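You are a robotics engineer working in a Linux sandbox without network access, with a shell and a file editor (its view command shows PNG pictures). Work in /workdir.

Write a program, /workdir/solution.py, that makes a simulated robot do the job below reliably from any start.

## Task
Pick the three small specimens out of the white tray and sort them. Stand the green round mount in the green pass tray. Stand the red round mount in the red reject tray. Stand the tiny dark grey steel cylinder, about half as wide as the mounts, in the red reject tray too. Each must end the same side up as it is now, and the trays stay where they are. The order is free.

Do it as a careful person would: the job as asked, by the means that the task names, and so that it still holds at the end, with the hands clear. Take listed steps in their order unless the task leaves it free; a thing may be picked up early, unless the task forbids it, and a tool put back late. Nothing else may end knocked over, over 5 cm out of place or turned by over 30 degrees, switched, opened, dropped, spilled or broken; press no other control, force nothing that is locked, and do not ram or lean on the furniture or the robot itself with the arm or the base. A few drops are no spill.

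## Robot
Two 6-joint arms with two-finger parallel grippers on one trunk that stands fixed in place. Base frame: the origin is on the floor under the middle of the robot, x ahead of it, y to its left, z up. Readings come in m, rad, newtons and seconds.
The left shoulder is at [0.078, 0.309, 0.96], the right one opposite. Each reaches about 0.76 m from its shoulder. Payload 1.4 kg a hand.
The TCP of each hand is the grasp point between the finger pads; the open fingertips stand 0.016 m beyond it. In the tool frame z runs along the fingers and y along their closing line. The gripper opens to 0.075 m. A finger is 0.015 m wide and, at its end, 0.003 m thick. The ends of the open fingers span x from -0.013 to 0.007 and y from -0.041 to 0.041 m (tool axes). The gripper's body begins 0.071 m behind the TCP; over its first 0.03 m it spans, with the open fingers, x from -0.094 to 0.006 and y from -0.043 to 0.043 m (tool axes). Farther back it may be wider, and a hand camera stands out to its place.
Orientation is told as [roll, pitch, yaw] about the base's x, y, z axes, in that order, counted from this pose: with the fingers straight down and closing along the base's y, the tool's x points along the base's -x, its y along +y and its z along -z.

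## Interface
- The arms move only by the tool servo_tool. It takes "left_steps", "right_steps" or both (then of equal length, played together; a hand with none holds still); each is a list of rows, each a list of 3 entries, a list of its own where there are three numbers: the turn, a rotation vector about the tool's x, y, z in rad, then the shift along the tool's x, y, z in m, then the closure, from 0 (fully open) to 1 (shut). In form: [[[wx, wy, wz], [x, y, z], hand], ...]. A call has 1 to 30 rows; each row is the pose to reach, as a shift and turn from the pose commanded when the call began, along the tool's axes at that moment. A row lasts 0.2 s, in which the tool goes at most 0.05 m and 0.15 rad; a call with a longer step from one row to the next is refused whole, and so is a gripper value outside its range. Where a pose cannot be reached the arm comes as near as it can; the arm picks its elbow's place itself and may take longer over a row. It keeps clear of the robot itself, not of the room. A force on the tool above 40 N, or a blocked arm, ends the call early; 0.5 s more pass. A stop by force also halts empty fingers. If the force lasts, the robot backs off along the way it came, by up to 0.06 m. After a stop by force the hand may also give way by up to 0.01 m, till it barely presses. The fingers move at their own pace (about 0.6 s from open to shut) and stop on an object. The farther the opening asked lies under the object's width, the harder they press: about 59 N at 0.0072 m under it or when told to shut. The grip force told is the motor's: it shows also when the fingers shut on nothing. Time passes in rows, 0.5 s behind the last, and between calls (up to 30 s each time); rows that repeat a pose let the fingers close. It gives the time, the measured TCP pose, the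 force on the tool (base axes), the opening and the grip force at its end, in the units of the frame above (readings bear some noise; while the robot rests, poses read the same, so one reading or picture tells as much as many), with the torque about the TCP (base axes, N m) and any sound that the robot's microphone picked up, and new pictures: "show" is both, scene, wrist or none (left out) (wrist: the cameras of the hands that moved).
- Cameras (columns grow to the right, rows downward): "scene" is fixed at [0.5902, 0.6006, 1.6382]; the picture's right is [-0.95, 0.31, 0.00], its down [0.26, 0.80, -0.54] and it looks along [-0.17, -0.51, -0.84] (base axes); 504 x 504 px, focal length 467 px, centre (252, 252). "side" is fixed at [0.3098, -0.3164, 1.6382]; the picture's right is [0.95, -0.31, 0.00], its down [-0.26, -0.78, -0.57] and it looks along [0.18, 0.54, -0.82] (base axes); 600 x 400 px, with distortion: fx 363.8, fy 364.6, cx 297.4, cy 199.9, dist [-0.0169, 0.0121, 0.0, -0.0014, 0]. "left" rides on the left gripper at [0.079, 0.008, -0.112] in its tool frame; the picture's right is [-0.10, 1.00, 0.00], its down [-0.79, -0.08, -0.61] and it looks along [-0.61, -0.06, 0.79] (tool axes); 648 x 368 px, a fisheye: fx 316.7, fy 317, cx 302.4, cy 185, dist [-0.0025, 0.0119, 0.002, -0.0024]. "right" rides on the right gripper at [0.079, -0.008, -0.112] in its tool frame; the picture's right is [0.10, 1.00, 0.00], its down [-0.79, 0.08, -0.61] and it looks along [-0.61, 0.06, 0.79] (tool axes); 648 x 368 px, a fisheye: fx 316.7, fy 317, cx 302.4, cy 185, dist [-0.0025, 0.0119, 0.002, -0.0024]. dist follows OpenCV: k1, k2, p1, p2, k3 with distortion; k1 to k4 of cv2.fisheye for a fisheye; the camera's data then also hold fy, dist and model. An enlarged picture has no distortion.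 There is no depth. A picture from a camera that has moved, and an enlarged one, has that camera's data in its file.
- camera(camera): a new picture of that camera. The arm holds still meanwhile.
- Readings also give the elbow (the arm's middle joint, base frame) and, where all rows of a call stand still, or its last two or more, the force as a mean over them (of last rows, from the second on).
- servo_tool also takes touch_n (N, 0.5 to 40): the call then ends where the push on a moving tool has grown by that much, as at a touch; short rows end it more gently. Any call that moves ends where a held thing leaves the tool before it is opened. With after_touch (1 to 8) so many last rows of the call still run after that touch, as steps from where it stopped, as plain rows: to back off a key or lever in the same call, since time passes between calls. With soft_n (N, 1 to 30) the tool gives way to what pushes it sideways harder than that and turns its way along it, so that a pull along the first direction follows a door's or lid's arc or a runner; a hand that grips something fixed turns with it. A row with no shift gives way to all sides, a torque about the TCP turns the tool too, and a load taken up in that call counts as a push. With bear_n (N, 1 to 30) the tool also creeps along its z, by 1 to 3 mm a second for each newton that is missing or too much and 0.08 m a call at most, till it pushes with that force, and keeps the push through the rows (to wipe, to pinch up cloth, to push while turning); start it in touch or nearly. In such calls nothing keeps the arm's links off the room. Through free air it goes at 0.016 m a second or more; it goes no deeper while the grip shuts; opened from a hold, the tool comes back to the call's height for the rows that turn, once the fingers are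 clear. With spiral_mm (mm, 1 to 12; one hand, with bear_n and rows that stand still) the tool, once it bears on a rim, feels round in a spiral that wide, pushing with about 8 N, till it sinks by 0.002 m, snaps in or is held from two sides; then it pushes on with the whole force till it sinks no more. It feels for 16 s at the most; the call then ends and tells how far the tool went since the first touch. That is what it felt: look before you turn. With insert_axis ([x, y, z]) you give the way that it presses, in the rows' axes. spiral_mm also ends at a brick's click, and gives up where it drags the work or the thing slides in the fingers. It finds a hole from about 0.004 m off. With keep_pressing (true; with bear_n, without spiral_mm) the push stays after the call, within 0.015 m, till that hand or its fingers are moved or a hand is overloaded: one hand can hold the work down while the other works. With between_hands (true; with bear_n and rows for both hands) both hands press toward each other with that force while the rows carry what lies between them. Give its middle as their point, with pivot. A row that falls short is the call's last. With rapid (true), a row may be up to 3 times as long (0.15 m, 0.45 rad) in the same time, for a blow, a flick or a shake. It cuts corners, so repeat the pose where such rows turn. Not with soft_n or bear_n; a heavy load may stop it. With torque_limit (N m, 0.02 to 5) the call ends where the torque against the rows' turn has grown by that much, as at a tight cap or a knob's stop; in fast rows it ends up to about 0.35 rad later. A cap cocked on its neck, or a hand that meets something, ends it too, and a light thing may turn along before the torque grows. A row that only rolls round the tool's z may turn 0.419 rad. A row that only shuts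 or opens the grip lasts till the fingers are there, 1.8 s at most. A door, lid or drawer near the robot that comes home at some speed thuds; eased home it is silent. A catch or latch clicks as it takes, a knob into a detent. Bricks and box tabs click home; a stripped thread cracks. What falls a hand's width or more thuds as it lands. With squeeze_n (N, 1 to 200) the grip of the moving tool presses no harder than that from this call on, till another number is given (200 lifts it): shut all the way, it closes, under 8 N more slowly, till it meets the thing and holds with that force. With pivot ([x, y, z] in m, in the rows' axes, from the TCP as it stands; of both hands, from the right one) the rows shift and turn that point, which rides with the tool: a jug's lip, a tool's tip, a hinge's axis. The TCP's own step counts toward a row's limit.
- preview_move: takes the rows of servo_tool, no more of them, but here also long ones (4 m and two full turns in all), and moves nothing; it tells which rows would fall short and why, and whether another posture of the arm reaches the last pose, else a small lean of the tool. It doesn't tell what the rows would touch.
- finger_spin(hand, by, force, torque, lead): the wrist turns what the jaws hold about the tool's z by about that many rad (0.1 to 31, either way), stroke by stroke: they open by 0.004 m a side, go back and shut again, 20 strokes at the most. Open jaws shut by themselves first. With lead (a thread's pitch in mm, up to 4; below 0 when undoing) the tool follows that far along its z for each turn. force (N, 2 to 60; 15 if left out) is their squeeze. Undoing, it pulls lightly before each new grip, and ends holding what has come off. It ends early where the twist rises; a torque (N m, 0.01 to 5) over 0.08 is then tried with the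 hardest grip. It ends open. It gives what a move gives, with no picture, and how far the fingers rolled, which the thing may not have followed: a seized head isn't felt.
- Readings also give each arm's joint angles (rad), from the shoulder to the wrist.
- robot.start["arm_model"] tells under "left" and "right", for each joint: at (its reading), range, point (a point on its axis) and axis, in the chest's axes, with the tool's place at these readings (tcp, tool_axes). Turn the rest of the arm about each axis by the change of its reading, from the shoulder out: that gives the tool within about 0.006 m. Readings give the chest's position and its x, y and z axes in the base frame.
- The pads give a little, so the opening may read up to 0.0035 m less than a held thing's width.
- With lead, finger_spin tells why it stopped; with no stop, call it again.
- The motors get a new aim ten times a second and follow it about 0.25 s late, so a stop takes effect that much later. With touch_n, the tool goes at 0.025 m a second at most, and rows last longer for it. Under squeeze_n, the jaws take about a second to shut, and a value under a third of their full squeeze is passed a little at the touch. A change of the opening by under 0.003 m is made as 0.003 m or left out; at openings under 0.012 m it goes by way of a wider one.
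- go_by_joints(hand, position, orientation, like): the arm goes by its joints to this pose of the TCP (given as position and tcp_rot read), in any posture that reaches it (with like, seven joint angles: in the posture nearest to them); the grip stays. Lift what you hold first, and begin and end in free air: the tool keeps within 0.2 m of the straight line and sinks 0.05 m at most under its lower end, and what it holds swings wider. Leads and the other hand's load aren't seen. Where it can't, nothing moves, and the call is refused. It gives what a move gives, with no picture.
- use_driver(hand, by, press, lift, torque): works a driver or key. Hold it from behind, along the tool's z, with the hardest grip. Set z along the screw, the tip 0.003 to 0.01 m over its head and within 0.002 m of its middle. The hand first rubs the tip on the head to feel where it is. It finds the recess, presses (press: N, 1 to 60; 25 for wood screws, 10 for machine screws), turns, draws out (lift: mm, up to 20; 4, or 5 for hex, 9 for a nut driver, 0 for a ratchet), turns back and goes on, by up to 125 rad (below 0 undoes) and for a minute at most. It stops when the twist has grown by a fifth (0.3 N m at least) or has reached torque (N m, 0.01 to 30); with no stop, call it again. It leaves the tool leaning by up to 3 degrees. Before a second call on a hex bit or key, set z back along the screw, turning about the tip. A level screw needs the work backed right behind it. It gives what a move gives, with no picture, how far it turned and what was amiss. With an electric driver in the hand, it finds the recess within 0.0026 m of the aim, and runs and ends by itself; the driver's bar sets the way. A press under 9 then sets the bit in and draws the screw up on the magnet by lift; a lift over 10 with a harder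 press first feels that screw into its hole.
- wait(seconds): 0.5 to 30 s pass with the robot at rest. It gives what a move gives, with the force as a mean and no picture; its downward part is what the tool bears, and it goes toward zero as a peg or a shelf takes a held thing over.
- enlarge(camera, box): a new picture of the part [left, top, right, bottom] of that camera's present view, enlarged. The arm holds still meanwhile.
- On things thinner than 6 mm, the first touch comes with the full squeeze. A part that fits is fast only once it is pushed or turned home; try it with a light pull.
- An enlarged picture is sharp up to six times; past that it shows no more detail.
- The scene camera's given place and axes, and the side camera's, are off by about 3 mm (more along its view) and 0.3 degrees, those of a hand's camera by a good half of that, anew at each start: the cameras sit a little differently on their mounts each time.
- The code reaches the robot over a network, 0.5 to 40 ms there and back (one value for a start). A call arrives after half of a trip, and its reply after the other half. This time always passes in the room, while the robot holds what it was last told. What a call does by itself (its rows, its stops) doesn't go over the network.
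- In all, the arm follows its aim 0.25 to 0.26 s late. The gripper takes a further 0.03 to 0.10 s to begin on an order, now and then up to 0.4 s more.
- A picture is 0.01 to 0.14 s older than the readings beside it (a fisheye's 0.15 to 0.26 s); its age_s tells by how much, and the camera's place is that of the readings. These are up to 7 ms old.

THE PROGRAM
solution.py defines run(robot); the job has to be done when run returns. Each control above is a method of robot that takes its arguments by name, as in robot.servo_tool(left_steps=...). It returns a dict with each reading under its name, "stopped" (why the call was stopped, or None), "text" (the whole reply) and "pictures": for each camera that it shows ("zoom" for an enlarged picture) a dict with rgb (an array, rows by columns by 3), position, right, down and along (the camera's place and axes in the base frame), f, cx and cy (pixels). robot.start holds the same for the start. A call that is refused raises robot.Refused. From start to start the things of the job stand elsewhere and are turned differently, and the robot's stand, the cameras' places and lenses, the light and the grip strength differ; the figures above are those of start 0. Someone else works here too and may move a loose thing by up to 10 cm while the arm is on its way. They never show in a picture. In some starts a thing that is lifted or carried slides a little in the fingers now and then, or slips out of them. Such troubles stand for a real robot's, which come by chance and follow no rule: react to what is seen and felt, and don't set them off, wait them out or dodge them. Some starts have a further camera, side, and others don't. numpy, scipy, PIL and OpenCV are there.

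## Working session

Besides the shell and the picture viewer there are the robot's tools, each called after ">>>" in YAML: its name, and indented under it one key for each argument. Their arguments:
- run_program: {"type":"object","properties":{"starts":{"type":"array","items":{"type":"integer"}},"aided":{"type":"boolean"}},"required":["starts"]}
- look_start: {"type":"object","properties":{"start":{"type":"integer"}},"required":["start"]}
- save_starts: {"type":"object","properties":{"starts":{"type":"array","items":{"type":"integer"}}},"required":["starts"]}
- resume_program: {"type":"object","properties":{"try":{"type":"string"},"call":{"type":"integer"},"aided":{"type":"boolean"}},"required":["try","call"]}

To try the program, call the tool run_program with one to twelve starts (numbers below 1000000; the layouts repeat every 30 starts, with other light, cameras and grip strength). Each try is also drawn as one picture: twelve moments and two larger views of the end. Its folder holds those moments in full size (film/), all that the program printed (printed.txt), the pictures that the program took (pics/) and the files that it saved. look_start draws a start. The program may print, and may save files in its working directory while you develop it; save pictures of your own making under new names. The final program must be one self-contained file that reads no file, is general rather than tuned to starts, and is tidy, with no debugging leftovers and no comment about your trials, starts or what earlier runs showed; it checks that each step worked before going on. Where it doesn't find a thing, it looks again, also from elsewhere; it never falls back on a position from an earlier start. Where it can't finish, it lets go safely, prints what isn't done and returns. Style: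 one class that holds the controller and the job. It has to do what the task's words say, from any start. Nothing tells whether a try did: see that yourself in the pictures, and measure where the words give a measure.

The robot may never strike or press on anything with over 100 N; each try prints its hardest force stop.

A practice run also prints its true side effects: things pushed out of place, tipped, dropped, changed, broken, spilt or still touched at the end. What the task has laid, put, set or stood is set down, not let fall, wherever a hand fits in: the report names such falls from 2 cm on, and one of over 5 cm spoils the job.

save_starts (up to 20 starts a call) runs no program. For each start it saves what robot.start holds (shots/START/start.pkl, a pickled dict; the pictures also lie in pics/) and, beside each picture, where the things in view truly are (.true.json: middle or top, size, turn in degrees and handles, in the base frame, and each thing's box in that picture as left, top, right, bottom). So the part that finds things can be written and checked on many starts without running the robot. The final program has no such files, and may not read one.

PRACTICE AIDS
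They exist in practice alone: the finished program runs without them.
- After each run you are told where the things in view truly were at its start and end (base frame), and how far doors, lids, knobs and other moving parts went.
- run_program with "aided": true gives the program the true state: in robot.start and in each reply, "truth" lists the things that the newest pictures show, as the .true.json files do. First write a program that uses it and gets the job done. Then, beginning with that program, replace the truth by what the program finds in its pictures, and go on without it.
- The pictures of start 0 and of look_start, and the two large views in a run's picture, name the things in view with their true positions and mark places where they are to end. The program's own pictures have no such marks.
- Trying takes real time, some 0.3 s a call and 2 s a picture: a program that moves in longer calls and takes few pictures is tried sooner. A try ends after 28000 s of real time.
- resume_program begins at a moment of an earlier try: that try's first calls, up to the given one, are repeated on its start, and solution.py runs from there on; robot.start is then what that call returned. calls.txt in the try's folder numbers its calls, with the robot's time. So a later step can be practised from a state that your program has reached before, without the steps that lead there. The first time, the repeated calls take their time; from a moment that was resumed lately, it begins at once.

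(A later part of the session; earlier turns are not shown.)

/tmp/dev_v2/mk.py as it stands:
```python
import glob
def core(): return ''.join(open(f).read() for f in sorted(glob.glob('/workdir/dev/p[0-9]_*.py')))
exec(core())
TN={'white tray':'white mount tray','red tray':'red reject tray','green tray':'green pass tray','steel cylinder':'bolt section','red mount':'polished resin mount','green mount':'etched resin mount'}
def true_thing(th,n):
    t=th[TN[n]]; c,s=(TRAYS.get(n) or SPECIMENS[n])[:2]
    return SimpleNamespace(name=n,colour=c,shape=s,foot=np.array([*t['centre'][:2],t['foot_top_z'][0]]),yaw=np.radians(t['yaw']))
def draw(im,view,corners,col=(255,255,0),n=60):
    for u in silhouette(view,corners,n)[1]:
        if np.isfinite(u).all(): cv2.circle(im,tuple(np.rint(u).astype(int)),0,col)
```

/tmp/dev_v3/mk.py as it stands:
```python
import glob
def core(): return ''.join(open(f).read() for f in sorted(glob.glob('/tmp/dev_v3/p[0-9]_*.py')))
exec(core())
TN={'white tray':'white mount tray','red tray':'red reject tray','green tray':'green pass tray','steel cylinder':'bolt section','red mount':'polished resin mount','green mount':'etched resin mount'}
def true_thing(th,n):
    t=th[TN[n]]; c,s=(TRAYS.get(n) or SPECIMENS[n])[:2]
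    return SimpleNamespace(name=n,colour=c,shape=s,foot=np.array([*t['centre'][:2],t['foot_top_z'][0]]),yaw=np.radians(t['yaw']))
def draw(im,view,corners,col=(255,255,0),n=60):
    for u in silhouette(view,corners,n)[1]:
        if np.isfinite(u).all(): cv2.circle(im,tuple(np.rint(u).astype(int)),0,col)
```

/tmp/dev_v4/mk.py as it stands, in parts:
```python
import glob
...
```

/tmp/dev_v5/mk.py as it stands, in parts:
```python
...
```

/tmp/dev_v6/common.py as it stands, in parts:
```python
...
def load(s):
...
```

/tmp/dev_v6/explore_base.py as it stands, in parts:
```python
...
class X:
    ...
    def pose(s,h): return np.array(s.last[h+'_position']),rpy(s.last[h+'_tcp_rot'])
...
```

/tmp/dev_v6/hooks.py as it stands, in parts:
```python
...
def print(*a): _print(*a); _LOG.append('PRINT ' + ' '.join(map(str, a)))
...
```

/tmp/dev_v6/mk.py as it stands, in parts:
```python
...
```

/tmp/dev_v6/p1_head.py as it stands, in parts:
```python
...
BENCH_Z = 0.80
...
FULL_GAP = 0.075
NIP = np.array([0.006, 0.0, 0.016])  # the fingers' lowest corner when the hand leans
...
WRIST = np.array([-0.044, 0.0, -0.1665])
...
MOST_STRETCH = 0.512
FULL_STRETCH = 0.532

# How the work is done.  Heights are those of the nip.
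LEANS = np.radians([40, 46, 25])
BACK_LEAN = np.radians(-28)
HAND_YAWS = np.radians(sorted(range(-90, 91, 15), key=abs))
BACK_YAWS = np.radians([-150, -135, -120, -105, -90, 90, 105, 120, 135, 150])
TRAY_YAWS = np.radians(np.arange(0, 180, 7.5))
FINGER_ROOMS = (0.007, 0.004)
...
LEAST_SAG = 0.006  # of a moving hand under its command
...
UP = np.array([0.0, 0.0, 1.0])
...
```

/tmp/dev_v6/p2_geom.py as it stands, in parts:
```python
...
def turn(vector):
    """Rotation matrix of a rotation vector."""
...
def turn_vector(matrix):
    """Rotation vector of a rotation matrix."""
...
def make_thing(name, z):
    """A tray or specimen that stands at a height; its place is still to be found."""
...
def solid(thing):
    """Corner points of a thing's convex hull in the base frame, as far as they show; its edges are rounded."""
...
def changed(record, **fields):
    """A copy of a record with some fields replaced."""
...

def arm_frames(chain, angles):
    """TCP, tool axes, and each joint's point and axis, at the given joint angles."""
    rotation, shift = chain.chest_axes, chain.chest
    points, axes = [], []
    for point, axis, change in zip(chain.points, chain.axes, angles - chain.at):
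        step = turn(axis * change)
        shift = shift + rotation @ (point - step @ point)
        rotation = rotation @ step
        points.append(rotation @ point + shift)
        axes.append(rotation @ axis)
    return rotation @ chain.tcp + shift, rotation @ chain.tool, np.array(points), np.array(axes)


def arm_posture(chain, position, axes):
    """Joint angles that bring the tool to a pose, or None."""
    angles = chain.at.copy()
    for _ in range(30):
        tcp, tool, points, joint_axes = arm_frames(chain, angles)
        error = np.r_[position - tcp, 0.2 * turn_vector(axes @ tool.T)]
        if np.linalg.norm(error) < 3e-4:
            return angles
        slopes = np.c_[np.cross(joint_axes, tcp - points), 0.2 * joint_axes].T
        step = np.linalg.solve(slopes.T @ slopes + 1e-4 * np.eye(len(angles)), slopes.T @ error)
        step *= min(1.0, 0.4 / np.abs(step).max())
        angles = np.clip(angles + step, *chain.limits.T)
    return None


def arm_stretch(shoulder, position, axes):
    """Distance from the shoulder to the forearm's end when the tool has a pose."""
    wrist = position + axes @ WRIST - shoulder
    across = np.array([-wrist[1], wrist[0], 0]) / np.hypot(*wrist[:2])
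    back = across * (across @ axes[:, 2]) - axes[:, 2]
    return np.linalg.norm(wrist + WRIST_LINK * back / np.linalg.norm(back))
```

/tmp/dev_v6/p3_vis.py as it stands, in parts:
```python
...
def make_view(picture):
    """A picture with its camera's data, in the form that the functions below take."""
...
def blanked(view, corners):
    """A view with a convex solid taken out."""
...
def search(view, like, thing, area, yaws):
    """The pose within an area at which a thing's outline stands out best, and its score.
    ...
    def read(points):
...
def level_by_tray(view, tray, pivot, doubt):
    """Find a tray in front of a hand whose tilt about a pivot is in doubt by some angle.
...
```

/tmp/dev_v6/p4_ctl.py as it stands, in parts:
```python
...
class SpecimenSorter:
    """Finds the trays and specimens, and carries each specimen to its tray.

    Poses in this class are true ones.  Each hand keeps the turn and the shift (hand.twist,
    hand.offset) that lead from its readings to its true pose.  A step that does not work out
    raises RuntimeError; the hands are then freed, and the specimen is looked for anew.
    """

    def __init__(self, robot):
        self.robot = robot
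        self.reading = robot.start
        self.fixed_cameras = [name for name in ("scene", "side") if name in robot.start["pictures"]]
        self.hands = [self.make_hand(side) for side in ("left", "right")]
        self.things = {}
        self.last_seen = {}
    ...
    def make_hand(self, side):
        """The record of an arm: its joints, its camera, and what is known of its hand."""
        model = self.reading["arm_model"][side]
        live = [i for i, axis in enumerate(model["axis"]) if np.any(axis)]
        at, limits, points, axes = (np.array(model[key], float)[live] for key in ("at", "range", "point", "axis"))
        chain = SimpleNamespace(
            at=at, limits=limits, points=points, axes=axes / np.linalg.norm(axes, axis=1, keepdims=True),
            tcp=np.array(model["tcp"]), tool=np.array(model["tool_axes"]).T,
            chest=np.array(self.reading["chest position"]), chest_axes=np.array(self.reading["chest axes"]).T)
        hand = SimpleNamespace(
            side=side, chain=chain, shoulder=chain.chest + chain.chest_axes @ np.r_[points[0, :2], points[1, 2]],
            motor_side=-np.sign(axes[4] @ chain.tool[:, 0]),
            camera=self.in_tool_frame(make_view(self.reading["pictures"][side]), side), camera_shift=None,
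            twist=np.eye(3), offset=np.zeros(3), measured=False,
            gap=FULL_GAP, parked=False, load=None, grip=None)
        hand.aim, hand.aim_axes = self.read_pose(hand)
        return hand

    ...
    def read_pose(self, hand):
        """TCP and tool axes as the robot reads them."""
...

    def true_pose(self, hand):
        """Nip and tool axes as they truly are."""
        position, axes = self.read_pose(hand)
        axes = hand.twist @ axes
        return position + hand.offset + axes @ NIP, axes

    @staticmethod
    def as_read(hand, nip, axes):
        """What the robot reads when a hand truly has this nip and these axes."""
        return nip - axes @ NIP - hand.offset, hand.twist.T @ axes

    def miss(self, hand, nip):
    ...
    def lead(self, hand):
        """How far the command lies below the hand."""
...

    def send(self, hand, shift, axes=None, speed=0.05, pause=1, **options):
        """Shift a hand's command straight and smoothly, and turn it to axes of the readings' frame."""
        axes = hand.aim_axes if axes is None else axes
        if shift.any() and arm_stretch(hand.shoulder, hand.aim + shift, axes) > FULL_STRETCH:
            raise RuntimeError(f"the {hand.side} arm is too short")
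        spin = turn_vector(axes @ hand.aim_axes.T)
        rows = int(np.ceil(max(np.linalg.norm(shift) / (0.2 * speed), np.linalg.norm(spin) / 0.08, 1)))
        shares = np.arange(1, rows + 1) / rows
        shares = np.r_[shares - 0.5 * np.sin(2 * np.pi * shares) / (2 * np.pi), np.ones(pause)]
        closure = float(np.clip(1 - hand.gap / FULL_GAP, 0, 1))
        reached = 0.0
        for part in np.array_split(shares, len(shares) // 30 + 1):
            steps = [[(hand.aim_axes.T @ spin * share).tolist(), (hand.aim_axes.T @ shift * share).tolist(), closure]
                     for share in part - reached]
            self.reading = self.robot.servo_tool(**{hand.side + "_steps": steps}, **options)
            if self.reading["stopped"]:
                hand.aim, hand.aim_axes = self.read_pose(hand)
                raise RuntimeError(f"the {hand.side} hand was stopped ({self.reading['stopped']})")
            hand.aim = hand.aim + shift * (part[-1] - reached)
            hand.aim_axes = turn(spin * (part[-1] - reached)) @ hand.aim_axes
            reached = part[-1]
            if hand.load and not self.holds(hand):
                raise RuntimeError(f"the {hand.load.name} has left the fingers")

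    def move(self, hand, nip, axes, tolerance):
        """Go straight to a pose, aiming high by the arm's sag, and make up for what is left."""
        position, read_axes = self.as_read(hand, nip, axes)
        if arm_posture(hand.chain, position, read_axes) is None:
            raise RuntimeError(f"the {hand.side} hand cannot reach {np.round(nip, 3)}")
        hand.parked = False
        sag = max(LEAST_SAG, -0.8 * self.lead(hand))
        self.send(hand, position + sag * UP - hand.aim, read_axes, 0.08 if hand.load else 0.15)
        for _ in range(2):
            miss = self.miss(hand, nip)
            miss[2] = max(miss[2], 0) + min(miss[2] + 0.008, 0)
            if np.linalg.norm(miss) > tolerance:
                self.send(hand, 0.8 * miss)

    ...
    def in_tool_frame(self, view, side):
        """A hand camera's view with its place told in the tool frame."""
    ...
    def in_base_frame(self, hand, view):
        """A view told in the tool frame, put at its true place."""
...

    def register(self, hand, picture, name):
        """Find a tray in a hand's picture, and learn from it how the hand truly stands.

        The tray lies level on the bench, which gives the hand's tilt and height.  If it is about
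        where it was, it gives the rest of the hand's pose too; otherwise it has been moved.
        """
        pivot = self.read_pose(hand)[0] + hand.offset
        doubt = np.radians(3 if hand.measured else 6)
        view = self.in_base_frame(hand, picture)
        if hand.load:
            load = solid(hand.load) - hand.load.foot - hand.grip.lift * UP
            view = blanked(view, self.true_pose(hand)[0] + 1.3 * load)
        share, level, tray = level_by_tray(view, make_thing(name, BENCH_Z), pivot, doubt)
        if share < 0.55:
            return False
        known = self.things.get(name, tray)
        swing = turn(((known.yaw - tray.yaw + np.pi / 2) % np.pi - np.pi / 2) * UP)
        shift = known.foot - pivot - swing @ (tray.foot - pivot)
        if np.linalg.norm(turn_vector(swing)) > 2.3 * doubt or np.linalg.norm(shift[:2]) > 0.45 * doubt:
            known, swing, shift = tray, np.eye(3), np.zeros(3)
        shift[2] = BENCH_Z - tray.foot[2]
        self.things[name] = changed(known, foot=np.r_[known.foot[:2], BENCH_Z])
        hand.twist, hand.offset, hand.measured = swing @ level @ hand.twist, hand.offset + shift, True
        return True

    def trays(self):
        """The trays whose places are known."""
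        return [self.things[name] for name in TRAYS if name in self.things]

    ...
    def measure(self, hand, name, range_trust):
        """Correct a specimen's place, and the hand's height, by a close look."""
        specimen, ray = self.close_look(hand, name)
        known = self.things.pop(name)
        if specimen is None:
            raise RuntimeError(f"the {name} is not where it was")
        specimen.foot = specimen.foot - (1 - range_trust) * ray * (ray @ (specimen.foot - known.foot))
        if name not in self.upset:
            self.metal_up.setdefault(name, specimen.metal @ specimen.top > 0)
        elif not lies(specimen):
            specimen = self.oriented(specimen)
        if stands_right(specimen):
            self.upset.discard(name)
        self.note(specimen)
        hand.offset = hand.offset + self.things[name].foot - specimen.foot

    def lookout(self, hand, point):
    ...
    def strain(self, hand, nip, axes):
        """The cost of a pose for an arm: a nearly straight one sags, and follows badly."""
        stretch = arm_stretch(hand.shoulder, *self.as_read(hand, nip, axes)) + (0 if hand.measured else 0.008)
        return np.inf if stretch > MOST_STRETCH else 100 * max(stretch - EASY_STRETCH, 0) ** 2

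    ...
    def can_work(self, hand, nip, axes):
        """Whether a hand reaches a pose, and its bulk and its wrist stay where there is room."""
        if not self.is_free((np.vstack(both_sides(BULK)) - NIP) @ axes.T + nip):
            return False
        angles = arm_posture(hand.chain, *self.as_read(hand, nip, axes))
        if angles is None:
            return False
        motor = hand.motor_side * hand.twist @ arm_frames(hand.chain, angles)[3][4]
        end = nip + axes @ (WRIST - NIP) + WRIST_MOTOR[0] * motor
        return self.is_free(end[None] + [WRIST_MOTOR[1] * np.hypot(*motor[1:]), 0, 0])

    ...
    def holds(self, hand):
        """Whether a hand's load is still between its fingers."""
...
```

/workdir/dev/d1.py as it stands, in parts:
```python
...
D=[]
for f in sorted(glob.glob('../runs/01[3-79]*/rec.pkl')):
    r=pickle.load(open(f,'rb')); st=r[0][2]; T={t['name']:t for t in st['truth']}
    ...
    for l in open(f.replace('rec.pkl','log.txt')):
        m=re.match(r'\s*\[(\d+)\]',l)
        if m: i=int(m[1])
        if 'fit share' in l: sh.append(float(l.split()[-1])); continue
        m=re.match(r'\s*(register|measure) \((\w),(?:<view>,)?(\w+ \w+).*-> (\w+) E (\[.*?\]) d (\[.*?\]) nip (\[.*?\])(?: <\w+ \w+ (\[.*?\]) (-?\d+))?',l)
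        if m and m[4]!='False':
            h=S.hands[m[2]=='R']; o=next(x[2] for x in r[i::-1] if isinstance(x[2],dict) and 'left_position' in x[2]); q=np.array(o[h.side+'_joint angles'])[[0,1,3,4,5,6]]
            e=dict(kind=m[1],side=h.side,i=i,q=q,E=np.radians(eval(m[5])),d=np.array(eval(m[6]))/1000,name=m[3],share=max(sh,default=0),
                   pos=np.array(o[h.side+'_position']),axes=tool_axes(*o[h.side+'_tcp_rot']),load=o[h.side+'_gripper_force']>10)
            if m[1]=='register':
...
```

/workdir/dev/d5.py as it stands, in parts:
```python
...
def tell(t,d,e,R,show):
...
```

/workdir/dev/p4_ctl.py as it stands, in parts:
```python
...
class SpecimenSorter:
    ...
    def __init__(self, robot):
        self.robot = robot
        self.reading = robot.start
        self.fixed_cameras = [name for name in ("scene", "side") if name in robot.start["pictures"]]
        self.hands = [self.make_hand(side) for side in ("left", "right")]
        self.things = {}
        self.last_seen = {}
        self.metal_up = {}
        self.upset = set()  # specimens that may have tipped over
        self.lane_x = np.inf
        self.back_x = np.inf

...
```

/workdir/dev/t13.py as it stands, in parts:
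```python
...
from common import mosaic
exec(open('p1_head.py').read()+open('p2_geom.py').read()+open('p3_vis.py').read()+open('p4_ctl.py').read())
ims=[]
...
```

```bash
cd /workdir/dev; cat > d7.py <<'E'
import d2,sys,numpy as np
from d2 import *
j0=d2.jac
jb=lambda ch,q,at=None:np.hstack([j0(ch,q,at),np.r_[np.zeros((3,3)),np.eye(3)]])
def levers(ch,q,w):
    tcp,tool,P,A=arm_frames(ch,q); return np.sum(A*np.cross(tcp+tool@WRIST*w-P,-UP),axis=1)
def run(sj=[1,1,1,4.5,2.5,4],s0=[.008,.008,.004],dj=0.2,dsh=[.003,.003,.002],noise=[.001,.001,.025,.003,.003,.0003],G=[0,.034,.056,0,0,0],rel=True,w=0.7,mean=[0]*6,mz='shift',show=False):
    R={}
    for d in D:
        if '65' in d['run']: continue
        for side in ('left','right'):
            ch=d['chains'][side]; B=np.eye(9); B[6:,:6]=-j0(ch,ch.at)[3:]
            P=B@np.diag(np.r_[np.radians(sj),s0]**2)@B.T; const=None
            l0=levers(ch,ch.at,w)
            fl=lambda q:np.r_[np.array(G)*(levers(ch,q,w)-l0*rel),0,0,0]
            x=B@(np.r_[np.radians(mean),0,0,0]+fl(ch.at))-fl(ch.at)
            ev=[e for e in d['ev']+[dict(c,kind='car') for c in d['car']] if e['side']==side]; prev=None
            for e in sorted(ev,key=lambda e:e['i']):
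                J=jb(ch,e['q']); f=fl(e['q'])
                if e['kind']=='car':
                    if const is None: continue
                    nip=e['pos']+e['axes']@NIP; zt=e['c'][2]-nip[2]; zm=jb(ch,e['q'],nip)[5]@(x+f)
                    if prev is None or e['i']-last>3 or e['name']!=prev['name']: prev=dict(e,zt=zt,zm=zm,zc=const[5])
                    elif e['c'][2]>0.825 and np.linalg.norm(e['pos'][:2]-prev['pos'][:2])>0.03 and abs(e['axes'][2,2]-prev['axes'][2,2])<0.1:
                        R.setdefault('carry',[]).append((zt-prev['zt']-zm+prev['zm'],zt-prev['zt']-const[5]+prev['zc']))
                    last=e['i']; continue
                if e['kind']=='register':
                    if e['share']<0.85 or abs(e['dyaw'])>3 or np.linalg.norm(e['true']-e['map'])>0.016: continue
                    v=np.r_[e['E'],e['d']]; r=v-J@(x+f)
                    if const is not None:
                        c=v-const; P=P+np.diag(np.r_[np.radians([dj]*6),dsh]**2)
                        for t,a in (('tilt',[0,1]),('yaw',[2]),('xy',[3,4]),('z',[5])): R.setdefault(t,[]).append((np.linalg.norm(r[a]),np.linalg.norm(c[a])))
                        if show and abs(r[5])>0.005: print(d['run'],side,e['i'],'z',r[5].round(4),c[5].round(4))
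                    else: R.setdefault('z0',[]).append((r[5],v[5]))
                    const=v.copy(); S=J@P@J.T+np.diag(noise)**2
                    k=[2,3,4]; R.setdefault('chi',[]).append((np.sqrt(r[k]@np.linalg.solve(S[np.ix_(k,k)],r[k]))/1000,0))
                    K=P@J.T@np.linalg.inv(S); x=x+K@r; P=P-K@J@P
                elif const is not None:
                    r=e['d'][2]-J[5]@(x+f); R.setdefault('mz',[]).append((r,e['d'][2]-const[5])); const[5]=e['d'][2]
                    if show and abs(r)>0.005: print(d['run'],side,e['i'],'mz',r.round(4))
                    if mz=='shift': x[8]+=r; P[8,8]+=r*r
                    elif mz=='shift0': x[8]+=r
                    elif mz=='kal': P[8,8]+=.003**2; K=P@J[5]/(J[5]@P@J[5]); x=x+K*r; P=P-np.outer(K,J[5]@P); P[8,8]+=.002**2
    out=''
    for t,v in R.items():
        v=np.abs(v)*(57.3 if t in('tilt','yaw') else 1000)
        for c in ((0,1) if show else (0,)): out+=f" {t if c==0 else '|'} {np.sqrt((v[:,c]**2).mean()):.1f}/{v[:,c].max():.1f}"
    print(out)
if __name__=='__main__':
  run(show=True)
  for k in [dict(G=[0]*6),dict(rel=False),dict(rel=False,mean=[0,-1.2,0,0,0,0]),dict(G=[0,.044,0,0,0,0]),dict(G=[0,.04,.04,0,0,0]),dict(G=[0,.03,.03,0,0,0]),dict(G=[0,.035,.035,0,0,0],w=1),dict(G=[0,.035,.035,0,0,0],w=0),dict(G=[.035]*6,w=0),dict(mz='shift0'),dict(mz='kal'),dict(mz=''),dict(dj=0.1),dict(dj=0.4),dict(sj=[.7,.6,.6,4,2.5,3]),dict(sj=[1,.3,.3,4,2.5,3]),dict(dsh=[.003,.003,.001]),dict(noise=[.005,.005,.025,.003,.003,.001]),dict(noise=[.001,.001,.001,.0003,.0003,.0003]),dict(noise=[.001,.001,.015,.003,.003,.0003])]:
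    print(k); run(**k)
E
python3 d7.py
```

```text
013_start42 left 107 mz 0.01
013_start42 left 129 mz -0.0056
013_start42 left 167 mz 0.0061
013_start42 left 170 mz -0.0071
014_start44 right 156 mz -0.0051
015_start32 right 47 mz 0.0054
015_start34 right 95 z -0.005 -0.0063
015_start61 right 92 z -0.0057 0.0001
017_start60 left 80 mz 0.0052
017_start66 right 51 mz 0.0056
 z0 6.3/16.5 | 7.4/17.3 chi 0.9/2.6 | 0.0/0.0 tilt 0.5/1.9 | 1.4/4.5 yaw 0.7/2.7 | 0.5/2.3 xy 4.3/13.6 | 6.5/18.3 z 2.1/5.7 | 3.1/14.4 mz 2.4/10.0 | 2.5/14.2 carry 1.9/7.1 | 4.1/24.0
{'G': [0, 0, 0, 0, 0, 0]}
 z0 7.4/17.3 chi 0.9/2.7 tilt 0.6/2.1 yaw 0.6/2.8 xy 4.4/13.7 z 2.1/6.3 mz 2.0/9.2 carry 2.6/11.2
{'rel': False}
 z0 6.1/14.4 chi 0.9/2.6 tilt 0.5/1.9 yaw 0.7/2.8 xy 4.3/14.2 z 2.3/6.4 mz 2.6/10.6 carry 2.2/8.9
{'rel': False, 'mean': [0, -1.2, 0, 0, 0, 0]}
 z0 6.3/15.0 chi 0.9/2.6 tilt 0.5/1.9 yaw 0.6/2.7 xy 4.1/13.2 z 1.9/5.0 mz 2.1/8.7 carry 1.8/6.0
{'G': [0, 0.044, 0, 0, 0, 0]}
 z0 6.5/17.8 chi 0.9/2.6 tilt 0.5/1.9 yaw 0.7/2.7 xy 4.4/13.9 z 2.5/5.9 mz 2.7/10.9 carry 2.0/7.6
{'G': [0, 0.04, 0.04, 0, 0, 0]}
 z0 6.3/16.9 chi 0.9/2.6 tilt 0.5/1.9 yaw 0.7/2.7 xy 4.3/13.7 z 2.3/6.0 mz 2.6/10.3 carry 2.0/7.6
{'G': [0, 0.03, 0.03, 0, 0, 0]}
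 z0 6.5/17.0 chi 0.9/2.6 tilt 0.5/1.9 yaw 0.7/2.7 xy 4.3/13.7 z 2.1/5.1 mz 2.4/10.1 carry 1.9/6.5
{'G': [0, 0.035, 0.035, 0, 0, 0], 'w': 1}
 z0 6.7/17.6 chi 0.9/2.6 tilt 0.5/1.9 yaw 0.7/2.7 xy 4.4/13.7 z 2.2/5.4 mz 2.4/10.4 carry 1.9/6.9
{'G': [0, 0.035, 0.035, 0, 0, 0], 'w': 0}
 z0 6.0/15.4 chi 0.9/2.6 tilt 0.6/2.0 yaw 0.6/2.7 xy 4.3/13.6 z 2.4/5.9 mz 2.6/9.8 carry 1.9/7.5
{'G': [0.035, 0.035, 0.035, 0.035, 0.035, 0.035], 'w': 0}
 z0 6.0/14.7 chi 0.9/2.6 tilt 0.6/2.1 yaw 0.7/2.8 xy 4.4/13.5 z 2.4/5.8 mz 2.6/9.8 carry 2.0/7.5
{'mz': 'shift0'}
 z0 6.3/16.5 chi 0.9/2.6 tilt 0.5/1.8 yaw 0.7/2.7 xy 4.3/13.8 z 2.3/7.3 mz 2.5/10.1 carry 1.9/7.1
{'mz': 'kal'}
 z0 6.3/16.5 chi 0.9/2.5 tilt 0.5/1.8 yaw 0.6/2.3 xy 4.2/13.3 z 2.0/6.6 mz 2.1/8.6 carry 2.0/6.5
{'mz': ''}
 z0 6.3/16.5 chi 0.9/2.6 tilt 0.5/1.9 yaw 0.6/2.7 xy 4.3/13.5 z 1.4/4.7 mz 3.1/9.8 carry 2.0/9.2
{'dj': 0.1}
 z0 6.3/16.5 chi 1.0/3.2 tilt 0.5/1.7 yaw 0.8/3.2 xy 4.4/14.8 z 2.1/5.6 mz 2.4/9.9 carry 1.9/7.1
{'dj': 0.4}
 z0 6.3/16.5 chi 0.8/2.2 tilt 0.6/1.9 yaw 0.5/2.7 xy 4.3/13.3 z 2.2/5.9 mz 2.5/10.3 carry 1.9/7.1
{'sj': [0.7, 0.6, 0.6, 4, 2.5, 3]}
 z0 6.3/16.5 chi 0.9/2.6 tilt 0.5/1.9 yaw 0.7/2.8 xy 4.3/13.3 z 2.1/5.7 mz 2.5/10.3 carry 1.9/6.7
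{'sj': [1, 0.3, 0.3, 4, 2.5, 3]}
 z0 6.3/16.5 chi 0.9/2.6 tilt 0.5/1.9 yaw 0.7/2.8 xy 4.4/13.6 z 2.2/5.7 mz 2.5/10.5 carry 1.8/6.4
{'dsh': [0.003, 0.003, 0.001]}
 z0 6.3/16.5 chi 0.9/2.6 tilt 0.5/1.9 yaw 0.6/2.7 xy 4.3/13.5 z 2.2/6.1 mz 2.4/10.3 carry 2.0/7.1
{'noise': [0.005, 0.005, 0.025, 0.003, 0.003, 0.001]}
 z0 6.3/16.5 chi 0.8/2.5 tilt 0.5/1.7 yaw 0.5/2.7 xy 4.1/13.3 z 2.2/5.7 mz 2.4/9.9 carry 1.8/7.1
{'noise': [0.001, 0.001, 0.001, 0.0003, 0.0003, 0.0003]}
 z0 6.3/16.5 chi 2.0/8.3 tilt 0.5/1.7 yaw 0.5/2.4 xy 4.9/15.5 z 2.2/9.5 mz 2.5/10.3 carry 1.9/8.6
{'noise': [0.001, 0.001, 0.015, 0.003, 0.003, 0.0003]}
 z0 6.3/16.5 chi 0.9/2.6 tilt 0.5/1.8 yaw 0.5/2.6 xy 4.4/14.1 z 2.1/5.7 mz 2.4/10.0 carry 1.9/7.1
```

```bash
cd /workdir/dev; python3 - <<'E'
from d7 import *
for k in [dict(G=[.02]*6,w=0),dict(G=[.025]*6,w=0),dict(G=[.03]*6,w=0),dict(G=[0,.025,.025,0,0,0],w=0),dict(G=[0,.025,.045,0,0,0],w=0),dict(G=[0,.02,.05,0,0,0],w=0),dict(G=[0,.025,.05,0,0,0],w=0,noise=[.004,.004,.02,.003,.003,.0005],dj=0.25)]:
    print(k); run(**k)
E
python3 - <<'E'
import re
def sub(f,a,b,n=1):
    s=open(f).read(); assert s.count(a)==n,(f,a,s.count(a)); open(f,'w').write(s.replace(a,b))
sub('p1_head.py','''FULL_STRETCH = 0.532
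''','''FULL_STRETCH = 0.532

# What the motors do not tell.  An arm's errors are an offset of each joint, and a shift of the whole arm.
GIVE = np.array([0, 0.025, 0.045, 0, 0, 0])  # rad for each m of lever under the arm's weight
FIRST_DOUBT = np.r_[np.radians([1, 1, 1, 4.5, 2.5, 4]), 0.008, 0.008, 0.004]
DRIFT = np.r_[np.radians([0.25] * 6), 0.003, 0.003, 0.002]  # from one look to the next
SIGHT_DOUBT = np.array([0.003, 0.003, 0.0005, 0.003, 0.003, 0.02])  # of a hand's place and turn, as a tray tells them
''')
s=open('p2_geom.py').read(); i=s.index('def arm_frames'); j=s.index('def arm_stretch')
s=s[:i]+'''def arm_frames(chain, angles):
    """TCP and tool axes at some joint angles, and their slopes: how each joint (a column) shifts and turns them."""
    rotation, shift = chain.chest_axes, chain.chest
    points, axes = [], []
    for point, axis, change in zip(chain.points, chain.axes, angles - chain.at):
        step = turn(axis * change)
        shift = shift + rotation @ (point - step @ point)
        rotation = rotation @ step
        points.append(rotation @ point + shift)
        axes.append(rotation @ axis)
    tcp = rotation @ chain.tcp + shift
    return tcp, rotation @ chain.tool, np.c_[np.cross(axes, tcp - points), axes].T


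def arm_give(chain, angles):
    """How far each joint gives under the arm's weight, unseen by its motor."""
    return -GIVE * arm_frames(chain, angles)[2][2]


def true_chain(hand):
    """An arm's chain of joints with the errors that are known."""
    return changed(hand.chain, at=hand.chain.at - hand.errors[:6], chest=hand.chain.chest + hand.errors[6:])


def arm_posture(chain, nip, axes):
    """Joint angles that bring the hand to a pose, or None."""
    angles = chain.at.copy()
    weights = np.repeat([1.0, 0.2], 3)
    for _ in range(30):
        tcp, tool, slopes = arm_frames(chain, angles)
        error = weights * np.r_[nip - axes @ NIP - tcp, turn_vector(axes @ tool.T)]
        if np.linalg.norm(error) < 3e-4:
            return angles
        slopes *= weights[:, None]
        step = np.linalg.solve(slopes.T @ slopes + 1e-4 * np.eye(len(angles)), slopes.T @ error)
        step *= min(1.0, 0.4 / np.abs(step).max())
        angles = np.clip(angles + step, *chain.limits.T)
    return None


'''+s[j:]
open('p2_geom.py','w').write(s)
f='p4_ctl.py'
sub(f,'''    Poses in this class are true ones.  Each hand keeps the turn and the shift (hand.twist,
    hand.offset) that lead from its readings to its true pose.  A step that does not work out
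    raises RuntimeError; the hands are then freed, and the specimen is looked for anew.
''','''    Poses in this class are true ones.  Each hand keeps the errors of its arm, which lead from its
    readings to its true pose, and their covariance (hand.errors, hand.doubt); every look at a tray
    refines them.  A step that does not work out raises RuntimeError; the hands are then freed, and
    the specimen is looked for anew.
''')
sub(f,'''        hand = SimpleNamespace(
            side=side, chain=chain, shoulder=chain.chest + chain.chest_axes @ np.r_[points[0, :2], points[1, 2]],
''','''        # At the start the TCP is about where it is read, so the shift makes up for the joints' offsets.
        spread = np.eye(9)
        spread[6:, :6] = -arm_frames(chain, at)[2][:3]
        hand = SimpleNamespace(
            side=side, live=live, chain=chain,
            shoulder=chain.chest + chain.chest_axes @ np.r_[points[0, :2], points[1, 2]],
''')
sub(f,'''            twist=np.eye(3), offset=np.zeros(3), measured=False,
''','''            errors=np.r_[-arm_give(chain, at), 0, 0, 0], doubt=spread * FIRST_DOUBT ** 2 @ spread.T, measured=False,
''')
sub(f,'''    def true_pose(self, hand):
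        """Nip and tool axes as they truly are."""
        position, axes = self.read_pose(hand)
        axes = hand.twist @ axes
        return position + hand.offset + axes @ NIP, axes

    @staticmethod
    def as_read(hand, nip, axes):
        """What the robot reads when a hand truly has this nip and these axes."""
        return nip - axes @ NIP - hand.offset, hand.twist.T @ axes
''','''    def joint_angles(self, hand):
        """An arm's joint angles as the robot reads them."""
        return np.array(self.reading[hand.side + "_joint angles"])[hand.live]

    def true_pose(self, hand):
        """Nip and tool axes as they truly are."""
        position, axes = self.read_pose(hand)
        angles = self.joint_angles(hand)
        read_tcp, read_tool, _ = arm_frames(hand.chain, angles)
        tcp, tool, _ = arm_frames(true_chain(hand), angles + arm_give(hand.chain, angles))
        axes = tool @ read_tool.T @ axes
        return position + tcp - read_tcp + axes @ NIP, axes

    @staticmethod
    def as_read(hand, nip, axes):
        """The TCP and axes that the robot reads when a hand truly has a pose; None if that is out of reach."""
        angles = arm_posture(true_chain(hand), nip, axes)
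        return None if angles is None else arm_frames(hand.chain, angles - arm_give(hand.chain, angles))[:2]
''')
sub(f,'''    def send(self, hand, shift, axes=None, speed=0.05, pause=1, **options):
        """Shift a hand's command straight and smoothly, and turn it to axes of the readings' frame."""
''','''    def send(self, hand, shift, axes=None, speed=0.05, pause=1, bow=(0, 0, 0), **options):
        """Shift a hand's command smoothly, halfway off the straight line by bow, and turn it to axes as read."""
''')
s=open(f).read(); i=s.index("        rows = int(np.ceil(max(np.linalg.norm(shift)"); j=s.index("            if hand.load and not self.holds(hand):\n                raise RuntimeError(f\"the {hand.load.name} has left")
s=s[:i]+'''        length = np.linalg.norm(shift) + 2 * np.linalg.norm(bow)
        rows = int(np.ceil(max(length / (0.2 * speed), np.linalg.norm(spin) / 0.08, 1)))
        shares = np.arange(1, rows + 1) / rows
        shares = np.r_[shares - 0.5 * np.sin(2 * np.pi * shares) / (2 * np.pi), np.ones(pause)]
        places = hand.aim + np.outer(shares, shift) + np.outer(4 * shares * (1 - shares), bow)
        turns = [turn(spin * share) @ hand.aim_axes for share in shares]
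        closure = float(np.clip(1 - hand.gap / FULL_GAP, 0, 1))
        for part in np.array_split(np.arange(len(shares)), len(shares) // 30 + 1):
            to_tool = hand.aim_axes.T
            steps = [[turn_vector(to_tool @ turns[i]).tolist(), (to_tool @ (places[i] - hand.aim)).tolist(), closure]
                     for i in part]
            self.reading = self.robot.servo_tool(**{hand.side + "_steps": steps}, **options)
            if self.reading["stopped"]:
                hand.aim, hand.aim_axes = self.read_pose(hand)
                raise RuntimeError(f"the {hand.side} hand was stopped ({self.reading['stopped']})")
            hand.aim, hand.aim_axes = places[part[-1]], turns[part[-1]]
'''+s[j:]
open(f,'w').write(s)
sub(f,'''        position, read_axes = self.as_read(hand, nip, axes)
        if arm_posture(hand.chain, position, read_axes) is None:
            raise RuntimeError(f"the {hand.side} hand cannot reach {np.round(nip, 3)}")
        hand.parked = False
        sag = max(LEAST_SAG, -0.8 * self.lead(hand))
        self.send(hand, position + sag * UP - hand.aim, read_axes, 0.08 if hand.load else 0.15)
''','''        end = self.as_read(hand, nip, axes)
        if end is None:
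            raise RuntimeError(f"the {hand.side} hand cannot reach {np.round(nip, 3)}")
        start, start_axes = self.true_pose(hand)
        halfway = self.as_read(hand, (start + nip) / 2, turn(turn_vector(axes @ start_axes.T) / 2) @ start_axes)
        bow = halfway[0] - (self.read_pose(hand)[0] + end[0]) / 2 if halfway else np.zeros(3)
        hand.parked = False
        sag = max(LEAST_SAG, -0.8 * self.lead(hand))
        self.send(hand, end[0] + sag * UP - hand.aim, end[1], 0.08 if hand.load else 0.15, bow=bow)
''')
s=open(f).read(); i=s.index("    def register(self"); j=s.index("    def trays(self)")
s=s[:i]+'''    def learn(self, hand, nip, axes, level_only):
        """Fit an arm's errors to the pose that its hand is seen to have, by a step of a Kalman filter.

        If level_only, just the height and the tilt count.  Returns how far off the pose was, in spreads.
        """
        rows = slice(2, 5) if level_only else slice(6)
        before, doubt = hand.errors, hand.doubt + np.diag(DRIFT ** 2)
        for _ in range(3):
            now, now_axes = self.true_pose(hand)
            slopes = np.c_[arm_frames(true_chain(hand), self.joint_angles(hand))[2], np.eye(6, 3)][rows]
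            miss = np.r_[nip - now + (now_axes - axes) @ NIP, turn_vector(axes @ now_axes.T)][rows]
            miss += slopes @ (hand.errors - before)
            weights = np.linalg.inv(slopes @ doubt @ slopes.T + np.diag(SIGHT_DOUBT[rows] ** 2))
            hand.errors = before + doubt @ slopes.T @ weights @ miss
        hand.doubt = doubt - doubt @ slopes.T @ weights @ slopes @ doubt
        return np.sqrt(miss @ weights @ miss)

    @staticmethod
    def correct_height(hand, rise):
        """Take it that a hand stands higher, by some rise, than was reckoned."""
        hand.errors[8] += rise
        hand.doubt[8, 8] += rise ** 2

    def register(self, hand, picture, name):
        """Find a tray in a hand's picture, and learn from it how the hand truly stands.

        The tray lies level on the bench, which gives the hand's tilt and height.  If it is about
        where it was, it gives the rest of the hand's pose too; otherwise it has been moved.
        """
        nip, axes = self.true_pose(hand)
        view = self.in_base_frame(hand, picture)
        if hand.load:
            view = blanked(view, nip + 1.3 * (solid(hand.load) - hand.load.foot - hand.grip.lift * UP))
        doubt = np.radians(3 if hand.measured else 6)
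        share, level, tray = level_by_tray(view, make_thing(name, BENCH_Z), nip, doubt)
        if share < 0.55:
            return False
        known = self.things.get(name, tray)
        swing = turn(((known.yaw - tray.yaw + np.pi / 2) % np.pi - np.pi / 2) * UP)
        seen = known.foot - swing @ (tray.foot - nip), swing @ level @ axes
        moved = name not in self.things or self.learn(changed(hand), *seen, level_only=False) > 4
        if moved:
            seen = nip + (BENCH_Z - tray.foot[2]) * UP, level @ axes
        self.learn(hand, *seen, level_only=moved)
        true_nip, true_axes = self.true_pose(hand)
        yaw = turn_vector(true_axes @ (level @ axes).T)[2]
        foot = true_nip + turn(yaw * UP) @ (tray.foot - nip)
        self.things[name] = changed(tray, foot=np.r_[foot[:2], BENCH_Z], yaw=tray.yaw + yaw)
        hand.measured = True
        return True

'''+s[j:]
open(f,'w').write(s)
sub(f,'''        hand.offset = hand.offset + self.things[name].foot - specimen.foot
''','''        if np.linalg.norm((specimen.foot - known.foot)[:2]) < 0.014:
            self.correct_height(hand, self.things[name].foot[2] - specimen.foot[2])
''')
sub(f,'''        stretch = arm_stretch(hand.shoulder, *self.as_read(hand, nip, axes)) + (0 if hand.measured else 0.008)
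''','''        stretch = arm_stretch(hand.shoulder + hand.errors[6:], nip - axes @ NIP, axes) + (0 if hand.measured else 0.008)
''')
sub(f,'''        angles = arm_posture(hand.chain, *self.as_read(hand, nip, axes))
        if angles is None:
            return False
        motor = hand.motor_side * hand.twist @ arm_frames(hand.chain, angles)[3][4]
''','''        angles = arm_posture(true_chain(hand), nip, axes)
        if angles is None:
            return False
        motor = hand.motor_side * arm_frames(true_chain(hand), angles)[2][3:, 4]
''')
E
grep -n "twist\|offset" p4_ctl.py
```

```text
{'G': [0.02, 0.02, 0.02, 0.02, 0.02, 0.02], 'w': 0}
 z0 6.3/15.8 chi 0.9/2.7 tilt 0.6/2.1 yaw 0.6/2.8 xy 4.4/13.6 z 2.1/5.3 mz 2.3/9.6 carry 2.0/6.6
{'G': [0.025, 0.025, 0.025, 0.025, 0.025, 0.025], 'w': 0}
 z0 6.2/15.5 chi 0.9/2.7 tilt 0.6/2.1 yaw 0.7/2.8 xy 4.4/13.5 z 2.2/5.1 mz 2.4/9.7 carry 1.9/6.2
{'G': [0.03, 0.03, 0.03, 0.03, 0.03, 0.03], 'w': 0}
 z0 6.1/15.1 chi 0.9/2.7 tilt 0.6/2.1 yaw 0.7/2.8 xy 4.4/13.5 z 2.3/5.4 mz 2.5/9.8 carry 1.9/6.8
{'G': [0, 0.025, 0.025, 0, 0, 0], 'w': 0}
 z0 6.2/15.9 chi 0.9/2.6 tilt 0.6/2.0 yaw 0.6/2.7 xy 4.4/13.6 z 2.2/4.9 mz 2.4/9.7 carry 1.9/6.2
{'G': [0, 0.025, 0.045, 0, 0, 0], 'w': 0}
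 z0 6.1/15.0 chi 0.9/2.6 tilt 0.6/2.0 yaw 0.6/2.7 xy 4.3/13.4 z 2.1/5.1 mz 2.4/9.4 carry 1.9/6.4
{'G': [0, 0.02, 0.05, 0, 0, 0], 'w': 0}
 z0 6.1/14.8 chi 0.9/2.7 tilt 0.6/2.1 yaw 0.6/2.7 xy 4.3/13.4 z 2.1/5.0 mz 2.3/9.1 carry 1.9/5.9
{'G': [0, 0.025, 0.05, 0, 0, 0], 'w': 0, 'noise': [0.004, 0.004, 0.02, 0.003, 0.003, 0.0005], 'dj': 0.25}
 z0 6.1/14.7 chi 0.8/2.4 tilt 0.5/1.7 yaw 0.5/2.6 xy 4.2/13.2 z 2.1/5.3 mz 2.4/9.5 carry 1.8/6.5
35:        # At the start the TCP is about where it is read, so the shift makes up for the joints' offsets.
475:        for offset in 0.17 * np.array([0, -1, 1, -2, 2, -3, 3, -4, 4]):
476:            if abs(y + offset) < WORK_AREA[1][1] and not any(each.quality > SURE_QUALITY for each in seen):
477:                near = min(self.trays(), key=lambda tray: abs(tray.foot[1] - y - offset))
478:                area = self.around([near.foot[0], y + offset], 0.09)
```

```bash
cd /workdir/dev; cat > r1.py <<'E'
# feed recorded register events through the present code
import pickle,glob,re,sys,time,numpy as np
from mk import *
import mk
np.set_printoptions(linewidth=200,suppress=True)
def events(f):
    r=pickle.load(open(f,'rb')); S=SpecimenSorter(SimpleNamespace(start=r[0][2])); i=0; load={}
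    for l in open(f.replace('rec.pkl','log.txt')):
        m=re.match(r'\s*\[(\d+)\]',l)
        if m: i=int(m[1])
        m=re.match(r'\s*survey \((\w+ \w+)\)',l)
        if m:
            t=re.search('<'+m[1]+r' (\[.*?\]) (-?\d+)',l)
            if t and (m[1] not in S.things or np.linalg.norm(S.things[m[1]].foot-np.array(eval(t[1]))/1000)>0.03): S.things[m[1]]=changed(make_thing(m[1],BENCH_Z),foot=np.array(eval(t[1]))/1000,yaw=np.radians(int(t[2])))
        m=re.match(r'\s*check_camera \((\w)\) -> None (\[.*\])',l)
        if m: S.hands[m[1]=='R'].camera_shift=np.array(eval(m[2]))/1000
        m=re.search(r' pick \((\w),(\w+ \w+),<grip \S+ \S+ (\S+)',l)
        if m: load[m[1]]=(make_thing(m[2],BENCH_Z),SimpleNamespace(lift=float(m[3])))
        m=re.match(r'\s*register \((\w),<view>,(\w+ \w+)',l)
        if m:
            h=S.hands[m[1]=='R']; S.reading=o=next(x[2] for x in r[i::-1] if isinstance(x[2],dict) and 'left_position' in x[2])
            h.load,h.grip=load[m[1]] if o[h.side+'_gripper_force']>10 else (None,None)
            yield S,h,S.in_tool_frame(make_view(r[i][2]['pictures'][h.side]),h.side),m[2],i
if __name__=='__main__':
  fs=sorted(glob.glob('../runs/01[3-79]*/rec.pkl'))[int(sys.argv[1])::2]
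  for f in fs:
    for S,h,pic,name,i in events(f):
        out=f"{f.split('/')[2]} {i} {h.side[0]} {name[0]} {'L' if h.load else '-'}{'m' if h.measured else '-'}"
        nip,axes=S.true_pose(h); view=S.in_base_frame(h,pic)
        if h.load: view=blanked(view,nip+1.3*(solid(h.load)-h.load.foot-h.grip.lift*UP))
        res={}
        for dd in (3,6):
            res[np.radians(dd)]=share,level,tray=mk.__dict__.setdefault('_lbt',level_by_tray)(view,make_thing(name,BENCH_Z),nip,np.radians(dd))
            if tray is None or name not in S.things: out+=f' | {share:.2f}'; continue
            known=S.things[name]; a=(known.yaw-tray.yaw+np.pi/2)%np.pi-np.pi/2; swing=turn(a*UP); seen=known.foot-swing@(tray.foot-nip),swing@level@axes
            out+=f" | {share:.2f} t{np.degrees(np.linalg.norm(turn_vector(level))):.1f} y{np.degrees(a):.1f} {((seen[0]-nip)*1000).round().astype(int)} chi {S.learn(changed(h),*seen,level_only=False):.1f}"
        mk.level_by_tray=lambda v,t,p,d:res[d]
        print(out,S.register(h,pic,name),flush=True)
E
export OMP_NUM_THREADS=1; (timeout 570 python3 r1.py 0 > /tmp/r1_0.txt 2>&1 & timeout 570 python3 r1.py 1 > /tmp/r1_1.txt 2>&1; wait); wc -l /tmp/r1_?.txt; head -20 /tmp/r1_0.txt
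```

```text
  115 /tmp/r1_0.txt
  120 /tmp/r1_1.txt
  235 total
013_start39 13 l w -- | 1.00 t2.5 y-3.2 [ 0 -3  7] chi 1.1 | 1.00 t2.4 y-3.2 [ 0 -4  7] chi 1.1 True
013_start39 23 l w -m | 1.00 t0.2 y-0.1 [0 0 0] chi 0.6 | 1.00 t0.2 y-0.1 [0 0 0] chi 0.6 True
013_start39 42 l w -m | 1.00 t0.1 y0.1 [ 0 -2  0] chi 0.6 | 1.00 t0.1 y0.2 [ 0 -2  0] chi 0.6 True
013_start39 59 l g Lm | 0.77 t0.7 y-0.9 [12 11  1] chi 3.1 | 0.80 t0.8 y-1.0 [12 11  1] chi 3.3 True
013_start39 73 l w -m | 1.00 t0.5 y0.0 [-2 -5  0] chi 1.9 | 1.00 t0.5 y0.0 [-2 -5  0] chi 1.9 True
013_start39 92 l r Lm | 1.00 t0.4 y-0.5 [ 2  0 -1] chi 1.4 | 0.99 t0.4 y-0.6 [ 2  0 -1] chi 1.3 True
013_start43 13 l w -- | 1.00 t1.2 y-1.4 [-1  2 -3] chi 0.6 | 1.00 t1.3 y-1.4 [-1  2 -3] chi 0.6 True
013_start43 32 l r Lm | 0.93 t0.9 y1.2 [ 2 -3  0] chi 2.3 | 0.96 t1.0 y1.0 [ 2 -2 -1] chi 2.7 True
013_start43 46 l w -m | 1.00 t0.5 y-0.1 [1 2 0] chi 1.4 | 1.00 t0.5 y-0.1 [1 2 0] chi 1.3 True
013_start43 69 l w -m | 1.00 t0.0 y0.2 [0 2 1] chi 0.5 | 1.00 t0.1 y0.3 [0 2 1] chi 0.6 True
013_start43 86 l r Lm | 0.99 t0.4 y-0.0 [-1 -2  0] chi 1.1 | 0.98 t0.3 y-0.0 [-1 -2  0] chi 0.9 True
013_start43 101 l w -m | 1.00 t0.3 y-0.1 [ 0  0 -1] chi 1.0 | 1.00 t0.3 y-0.1 [ 0  0 -1] chi 1.0 True
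013_start43 118 l g Lm | 0.76 t0.8 y-1.9 [-1  4  1] chi 2.7 | 0.78 t0.6 y-1.7 [-1  4  1] chi 2.2 True
014_start44 14 r w -- | 1.00 t0.8 y-0.6 [ 3 -5 -3] chi 0.7 | 1.00 t0.8 y-0.6 [ 3 -5 -3] chi 0.8 True
014_start44 24 r w -m | 1.00 t0.1 y0.0 [0 0 0] chi 0.3 | 1.00 t0.1 y0.0 [0 0 0] chi 0.3 True
014_start44 41 r r Lm | 0.94 t0.4 y0.7 [-4 -1  1] chi 1.4 | 0.95 t0.3 y0.7 [-4 -1  1] chi 1.4 True
014_start44 55 r w -m | 0.99 t0.3 y0.0 [3 1 0] chi 0.9 | 1.00 t0.4 y-0.1 [3 1 0] chi 1.1 True
014_start44 73 r g Lm | 0.94 t2.2 y0.7 [3 0 1] chi 6.7 | 0.94 t2.4 y0.7 [3 0 1] chi 7.2 True
014_start44 90 r w -m | 0.98 t2.0 y0.4 [ 1 -5 -2] chi 4.9 | 0.98 t2.0 y0.4 [ 1 -5 -2] chi 4.9 True
014_start44 114 r r Lm | 1.00 t0.3 y0.4 [-1 -3  3] chi 1.3 | 1.00 t0.3 y0.4 [-2 -2  3] chi 1.1 True
```

```bash
cd /workdir/dev; cat /tmp/r1_?.txt | python3 -c "
import sys,re
for l in sys.stdin:
    p=l.split('|'); 
    if len(p)<3: print(l); continue
    s=[float(x.split()[0]) for x in p[1:]]; c=[float(m) for m in re.findall(r'chi (\S+)',l)]
    if min(s)<0.78 or max(c,default=9)>4 or len(c)<2: print(l.strip())
"
```

```text
013_start39 59 l g Lm | 0.77 t0.7 y-0.9 [12 11  1] chi 3.1 | 0.80 t0.8 y-1.0 [12 11  1] chi 3.3 True
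013_start43 118 l g Lm | 0.76 t0.8 y-1.9 [-1  4  1] chi 2.7 | 0.78 t0.6 y-1.7 [-1  4  1] chi 2.2 True
014_start44 73 r g Lm | 0.94 t2.2 y0.7 [3 0 1] chi 6.7 | 0.94 t2.4 y0.7 [3 0 1] chi 7.2 True
014_start44 90 r w -m | 0.98 t2.0 y0.4 [ 1 -5 -2] chi 4.9 | 0.98 t2.0 y0.4 [ 1 -5 -2] chi 4.9 True
014_start44 171 r r Lm | 0.72 t0.5 y-0.1 [ 0  3 -2] chi 1.4 | 0.82 t1.8 y89.9 [ -9 -27  19] chi 70.5 True
014_start48 114 l g Lm | 0.56 t1.1 y-0.4 [ 6 -9  1] chi 4.0 | 0.52 t3.8 y-2.8 [-20  11   8] chi 11.9 True
014_start48 118 l g Lm | 0.55 t2.1 y-0.0 [1 1 1] chi 6.3 | 0.55 t2.8 y-2.2 [-28  20   7] chi 11.1 True
014_start48 122 l g Lm | 0.52 t1.2 y-1.0 [-2  0  0] chi 3.9 | 0.45 t11.0 y89.2 [ -3 -49   1] chi 74.5 False
014_start48 126 l g Lm | 0.55 t0.9 y-0.0 [-1  0 -1] chi 2.9 | 0.53 t11.8 y89.4 [ -1 -46  -2] chi 75.6 True
014_start48 130 l g Lm | 0.61 t1.5 y-0.0 [-1  0 -1] chi 4.7 | 0.51 t10.9 y89.1 [ -1 -47  -1] chi 75.2 True
014_start48 147 l r -m | 0.87 t1.2 y4.6 [-13  -3   1] chi 5.3 | 0.87 t1.2 y4.5 [-13  -3   1] chi 5.4 True
014_start48 156 l r -m | 0.88 t3.0 y-0.2 [3 4 3] chi 9.3 | 0.82 t0.8 y0.2 [0 3 0] chi 2.3 True
014_start48 171 l g Lm | 0.70 t2.6 y-0.3 [9 0 1] chi 7.1 | 0.62 t6.2 y-0.5 [-18  14   7] chi 17.1 True
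015_start68 59 r g Lm | 0.77 t0.7 y0.4 [ 1 -2  4] chi 2.2 | 0.76 t0.9 y0.4 [ 1 -2  4] chi 2.7 True
017_start60 124 l g Lm | 0.83 t2.5 y-0.9 [10  2 -1] chi 6.8 | 0.82 t2.2 y-0.7 [10  2 -1] chi 5.7 True
017_start63 186 l w Lm | 0.76 t0.7 y-0.5 [0 2 0] chi 2.0 | 0.76 t0.9 y-0.4 [1 3 0] chi 2.3 True
017_start67 227 l g Lm | 0.77 t1.4 y-0.4 [ 0  6 -2] chi 4.0 | 0.76 t1.4 y-0.3 [ 0  6 -2] chi 4.1 True
013_start42 126 l r -m | 0.79 t1.2 y-1.3 [0 3 2] chi 4.3 | 0.78 t0.9 y-1.4 [-1  3  1] chi 3.3 True
013_start42 187 l w Lm | 0.73 t0.3 y-0.7 [ 5  7 -2] chi 1.9 | 0.72 t0.4 y-0.6 [ 4  6 -3] chi 2.0 True
014_start38 56 r g Lm | 0.74 t2.0 y0.3 [ -5 -12   5] chi 6.3 | 0.76 t2.9 y0.2 [ -6 -12   5] chi 8.4 True
015_start34 10 r w -- | 0.53 t3.8 y-13.8 [ 5 66  5] chi 8.9 | 1.00 t7.6 y-1.2 [-15  22  11] chi 1.9 True
015_start34 77 r g Lm | 0.84 t1.8 y2.5 [5 1 7] chi 5.8 | 0.90 t1.5 y2.4 [6 1 8] chi 5.1 True
015_start34 95 r w -m | 1.00 t1.9 y0.5 [-1 -7 -5] chi 4.3 | 1.00 t1.9 y0.6 [-1 -7 -5] chi 4.3 True
015_start77 60 l g Lm | 0.94 t1.8 y-0.2 [ 4 11  1] chi 5.6 | 0.94 t2.0 y-0.3 [ 4 11  0] chi 6.1 True
016_start64 13 r w -- | 0.45 t5.2 y-6.8 [-5 77  2] chi 8.3 | 0.98 t7.8 y-0.8 [-19  16  11] chi 2.1 True
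016_start64 63 r g Lm | 0.85 t1.6 y0.3 [ 6 11  5] chi 4.9 | 0.85 t1.7 y0.3 [ 6 11  5] chi 5.1 True
017_start66 66 r g Lm | 0.91 t1.9 y0.3 [ 8 -3  4] chi 5.1 | 0.91 t1.7 y0.3 [ 8 -3  4] chi 4.6 True
019_start29 13 l w -- | 0.51 t4.1 y-12.4 [-63  75  -2] chi 10.1 | 0.95 t5.4 y-1.9 [  1   6 -15] chi 2.2 True
019_start29 83 l w -m | 0.98 t0.8 y3.2 [   0 -111   -1] chi 22.5 | 0.95 t0.7 y2.9 [  -1 -110   -1] chi 22.2 True
019_start29 100 l g Lm | 0.00 t4.2 y53.4 [ 28 -15   0] chi 41.3 | 0.00 t6.7 y53.4 [ 9 -5  0] chi 43.2 False
019_start29 104 l r Lm | 0.69 t3.5 y-21.0 [ -41 -171    4] chi 30.2 | 0.69 t3.5 y-20.7 [ -41 -171    4] chi 30.1 True
019_start29 106 l g Lm | 0.91 t2.9 y3.4 [-1  8 -4] chi 6.5 | 0.92 t2.8 y3.5 [-1  8 -4] chi 6.5 True
019_start29 133 l w -m | 0.99 t1.6 y-1.0 [-4  8 -5] chi 4.4 | 0.99 t1.7 y-0.9 [-4  8 -5] chi 4.5 True
```

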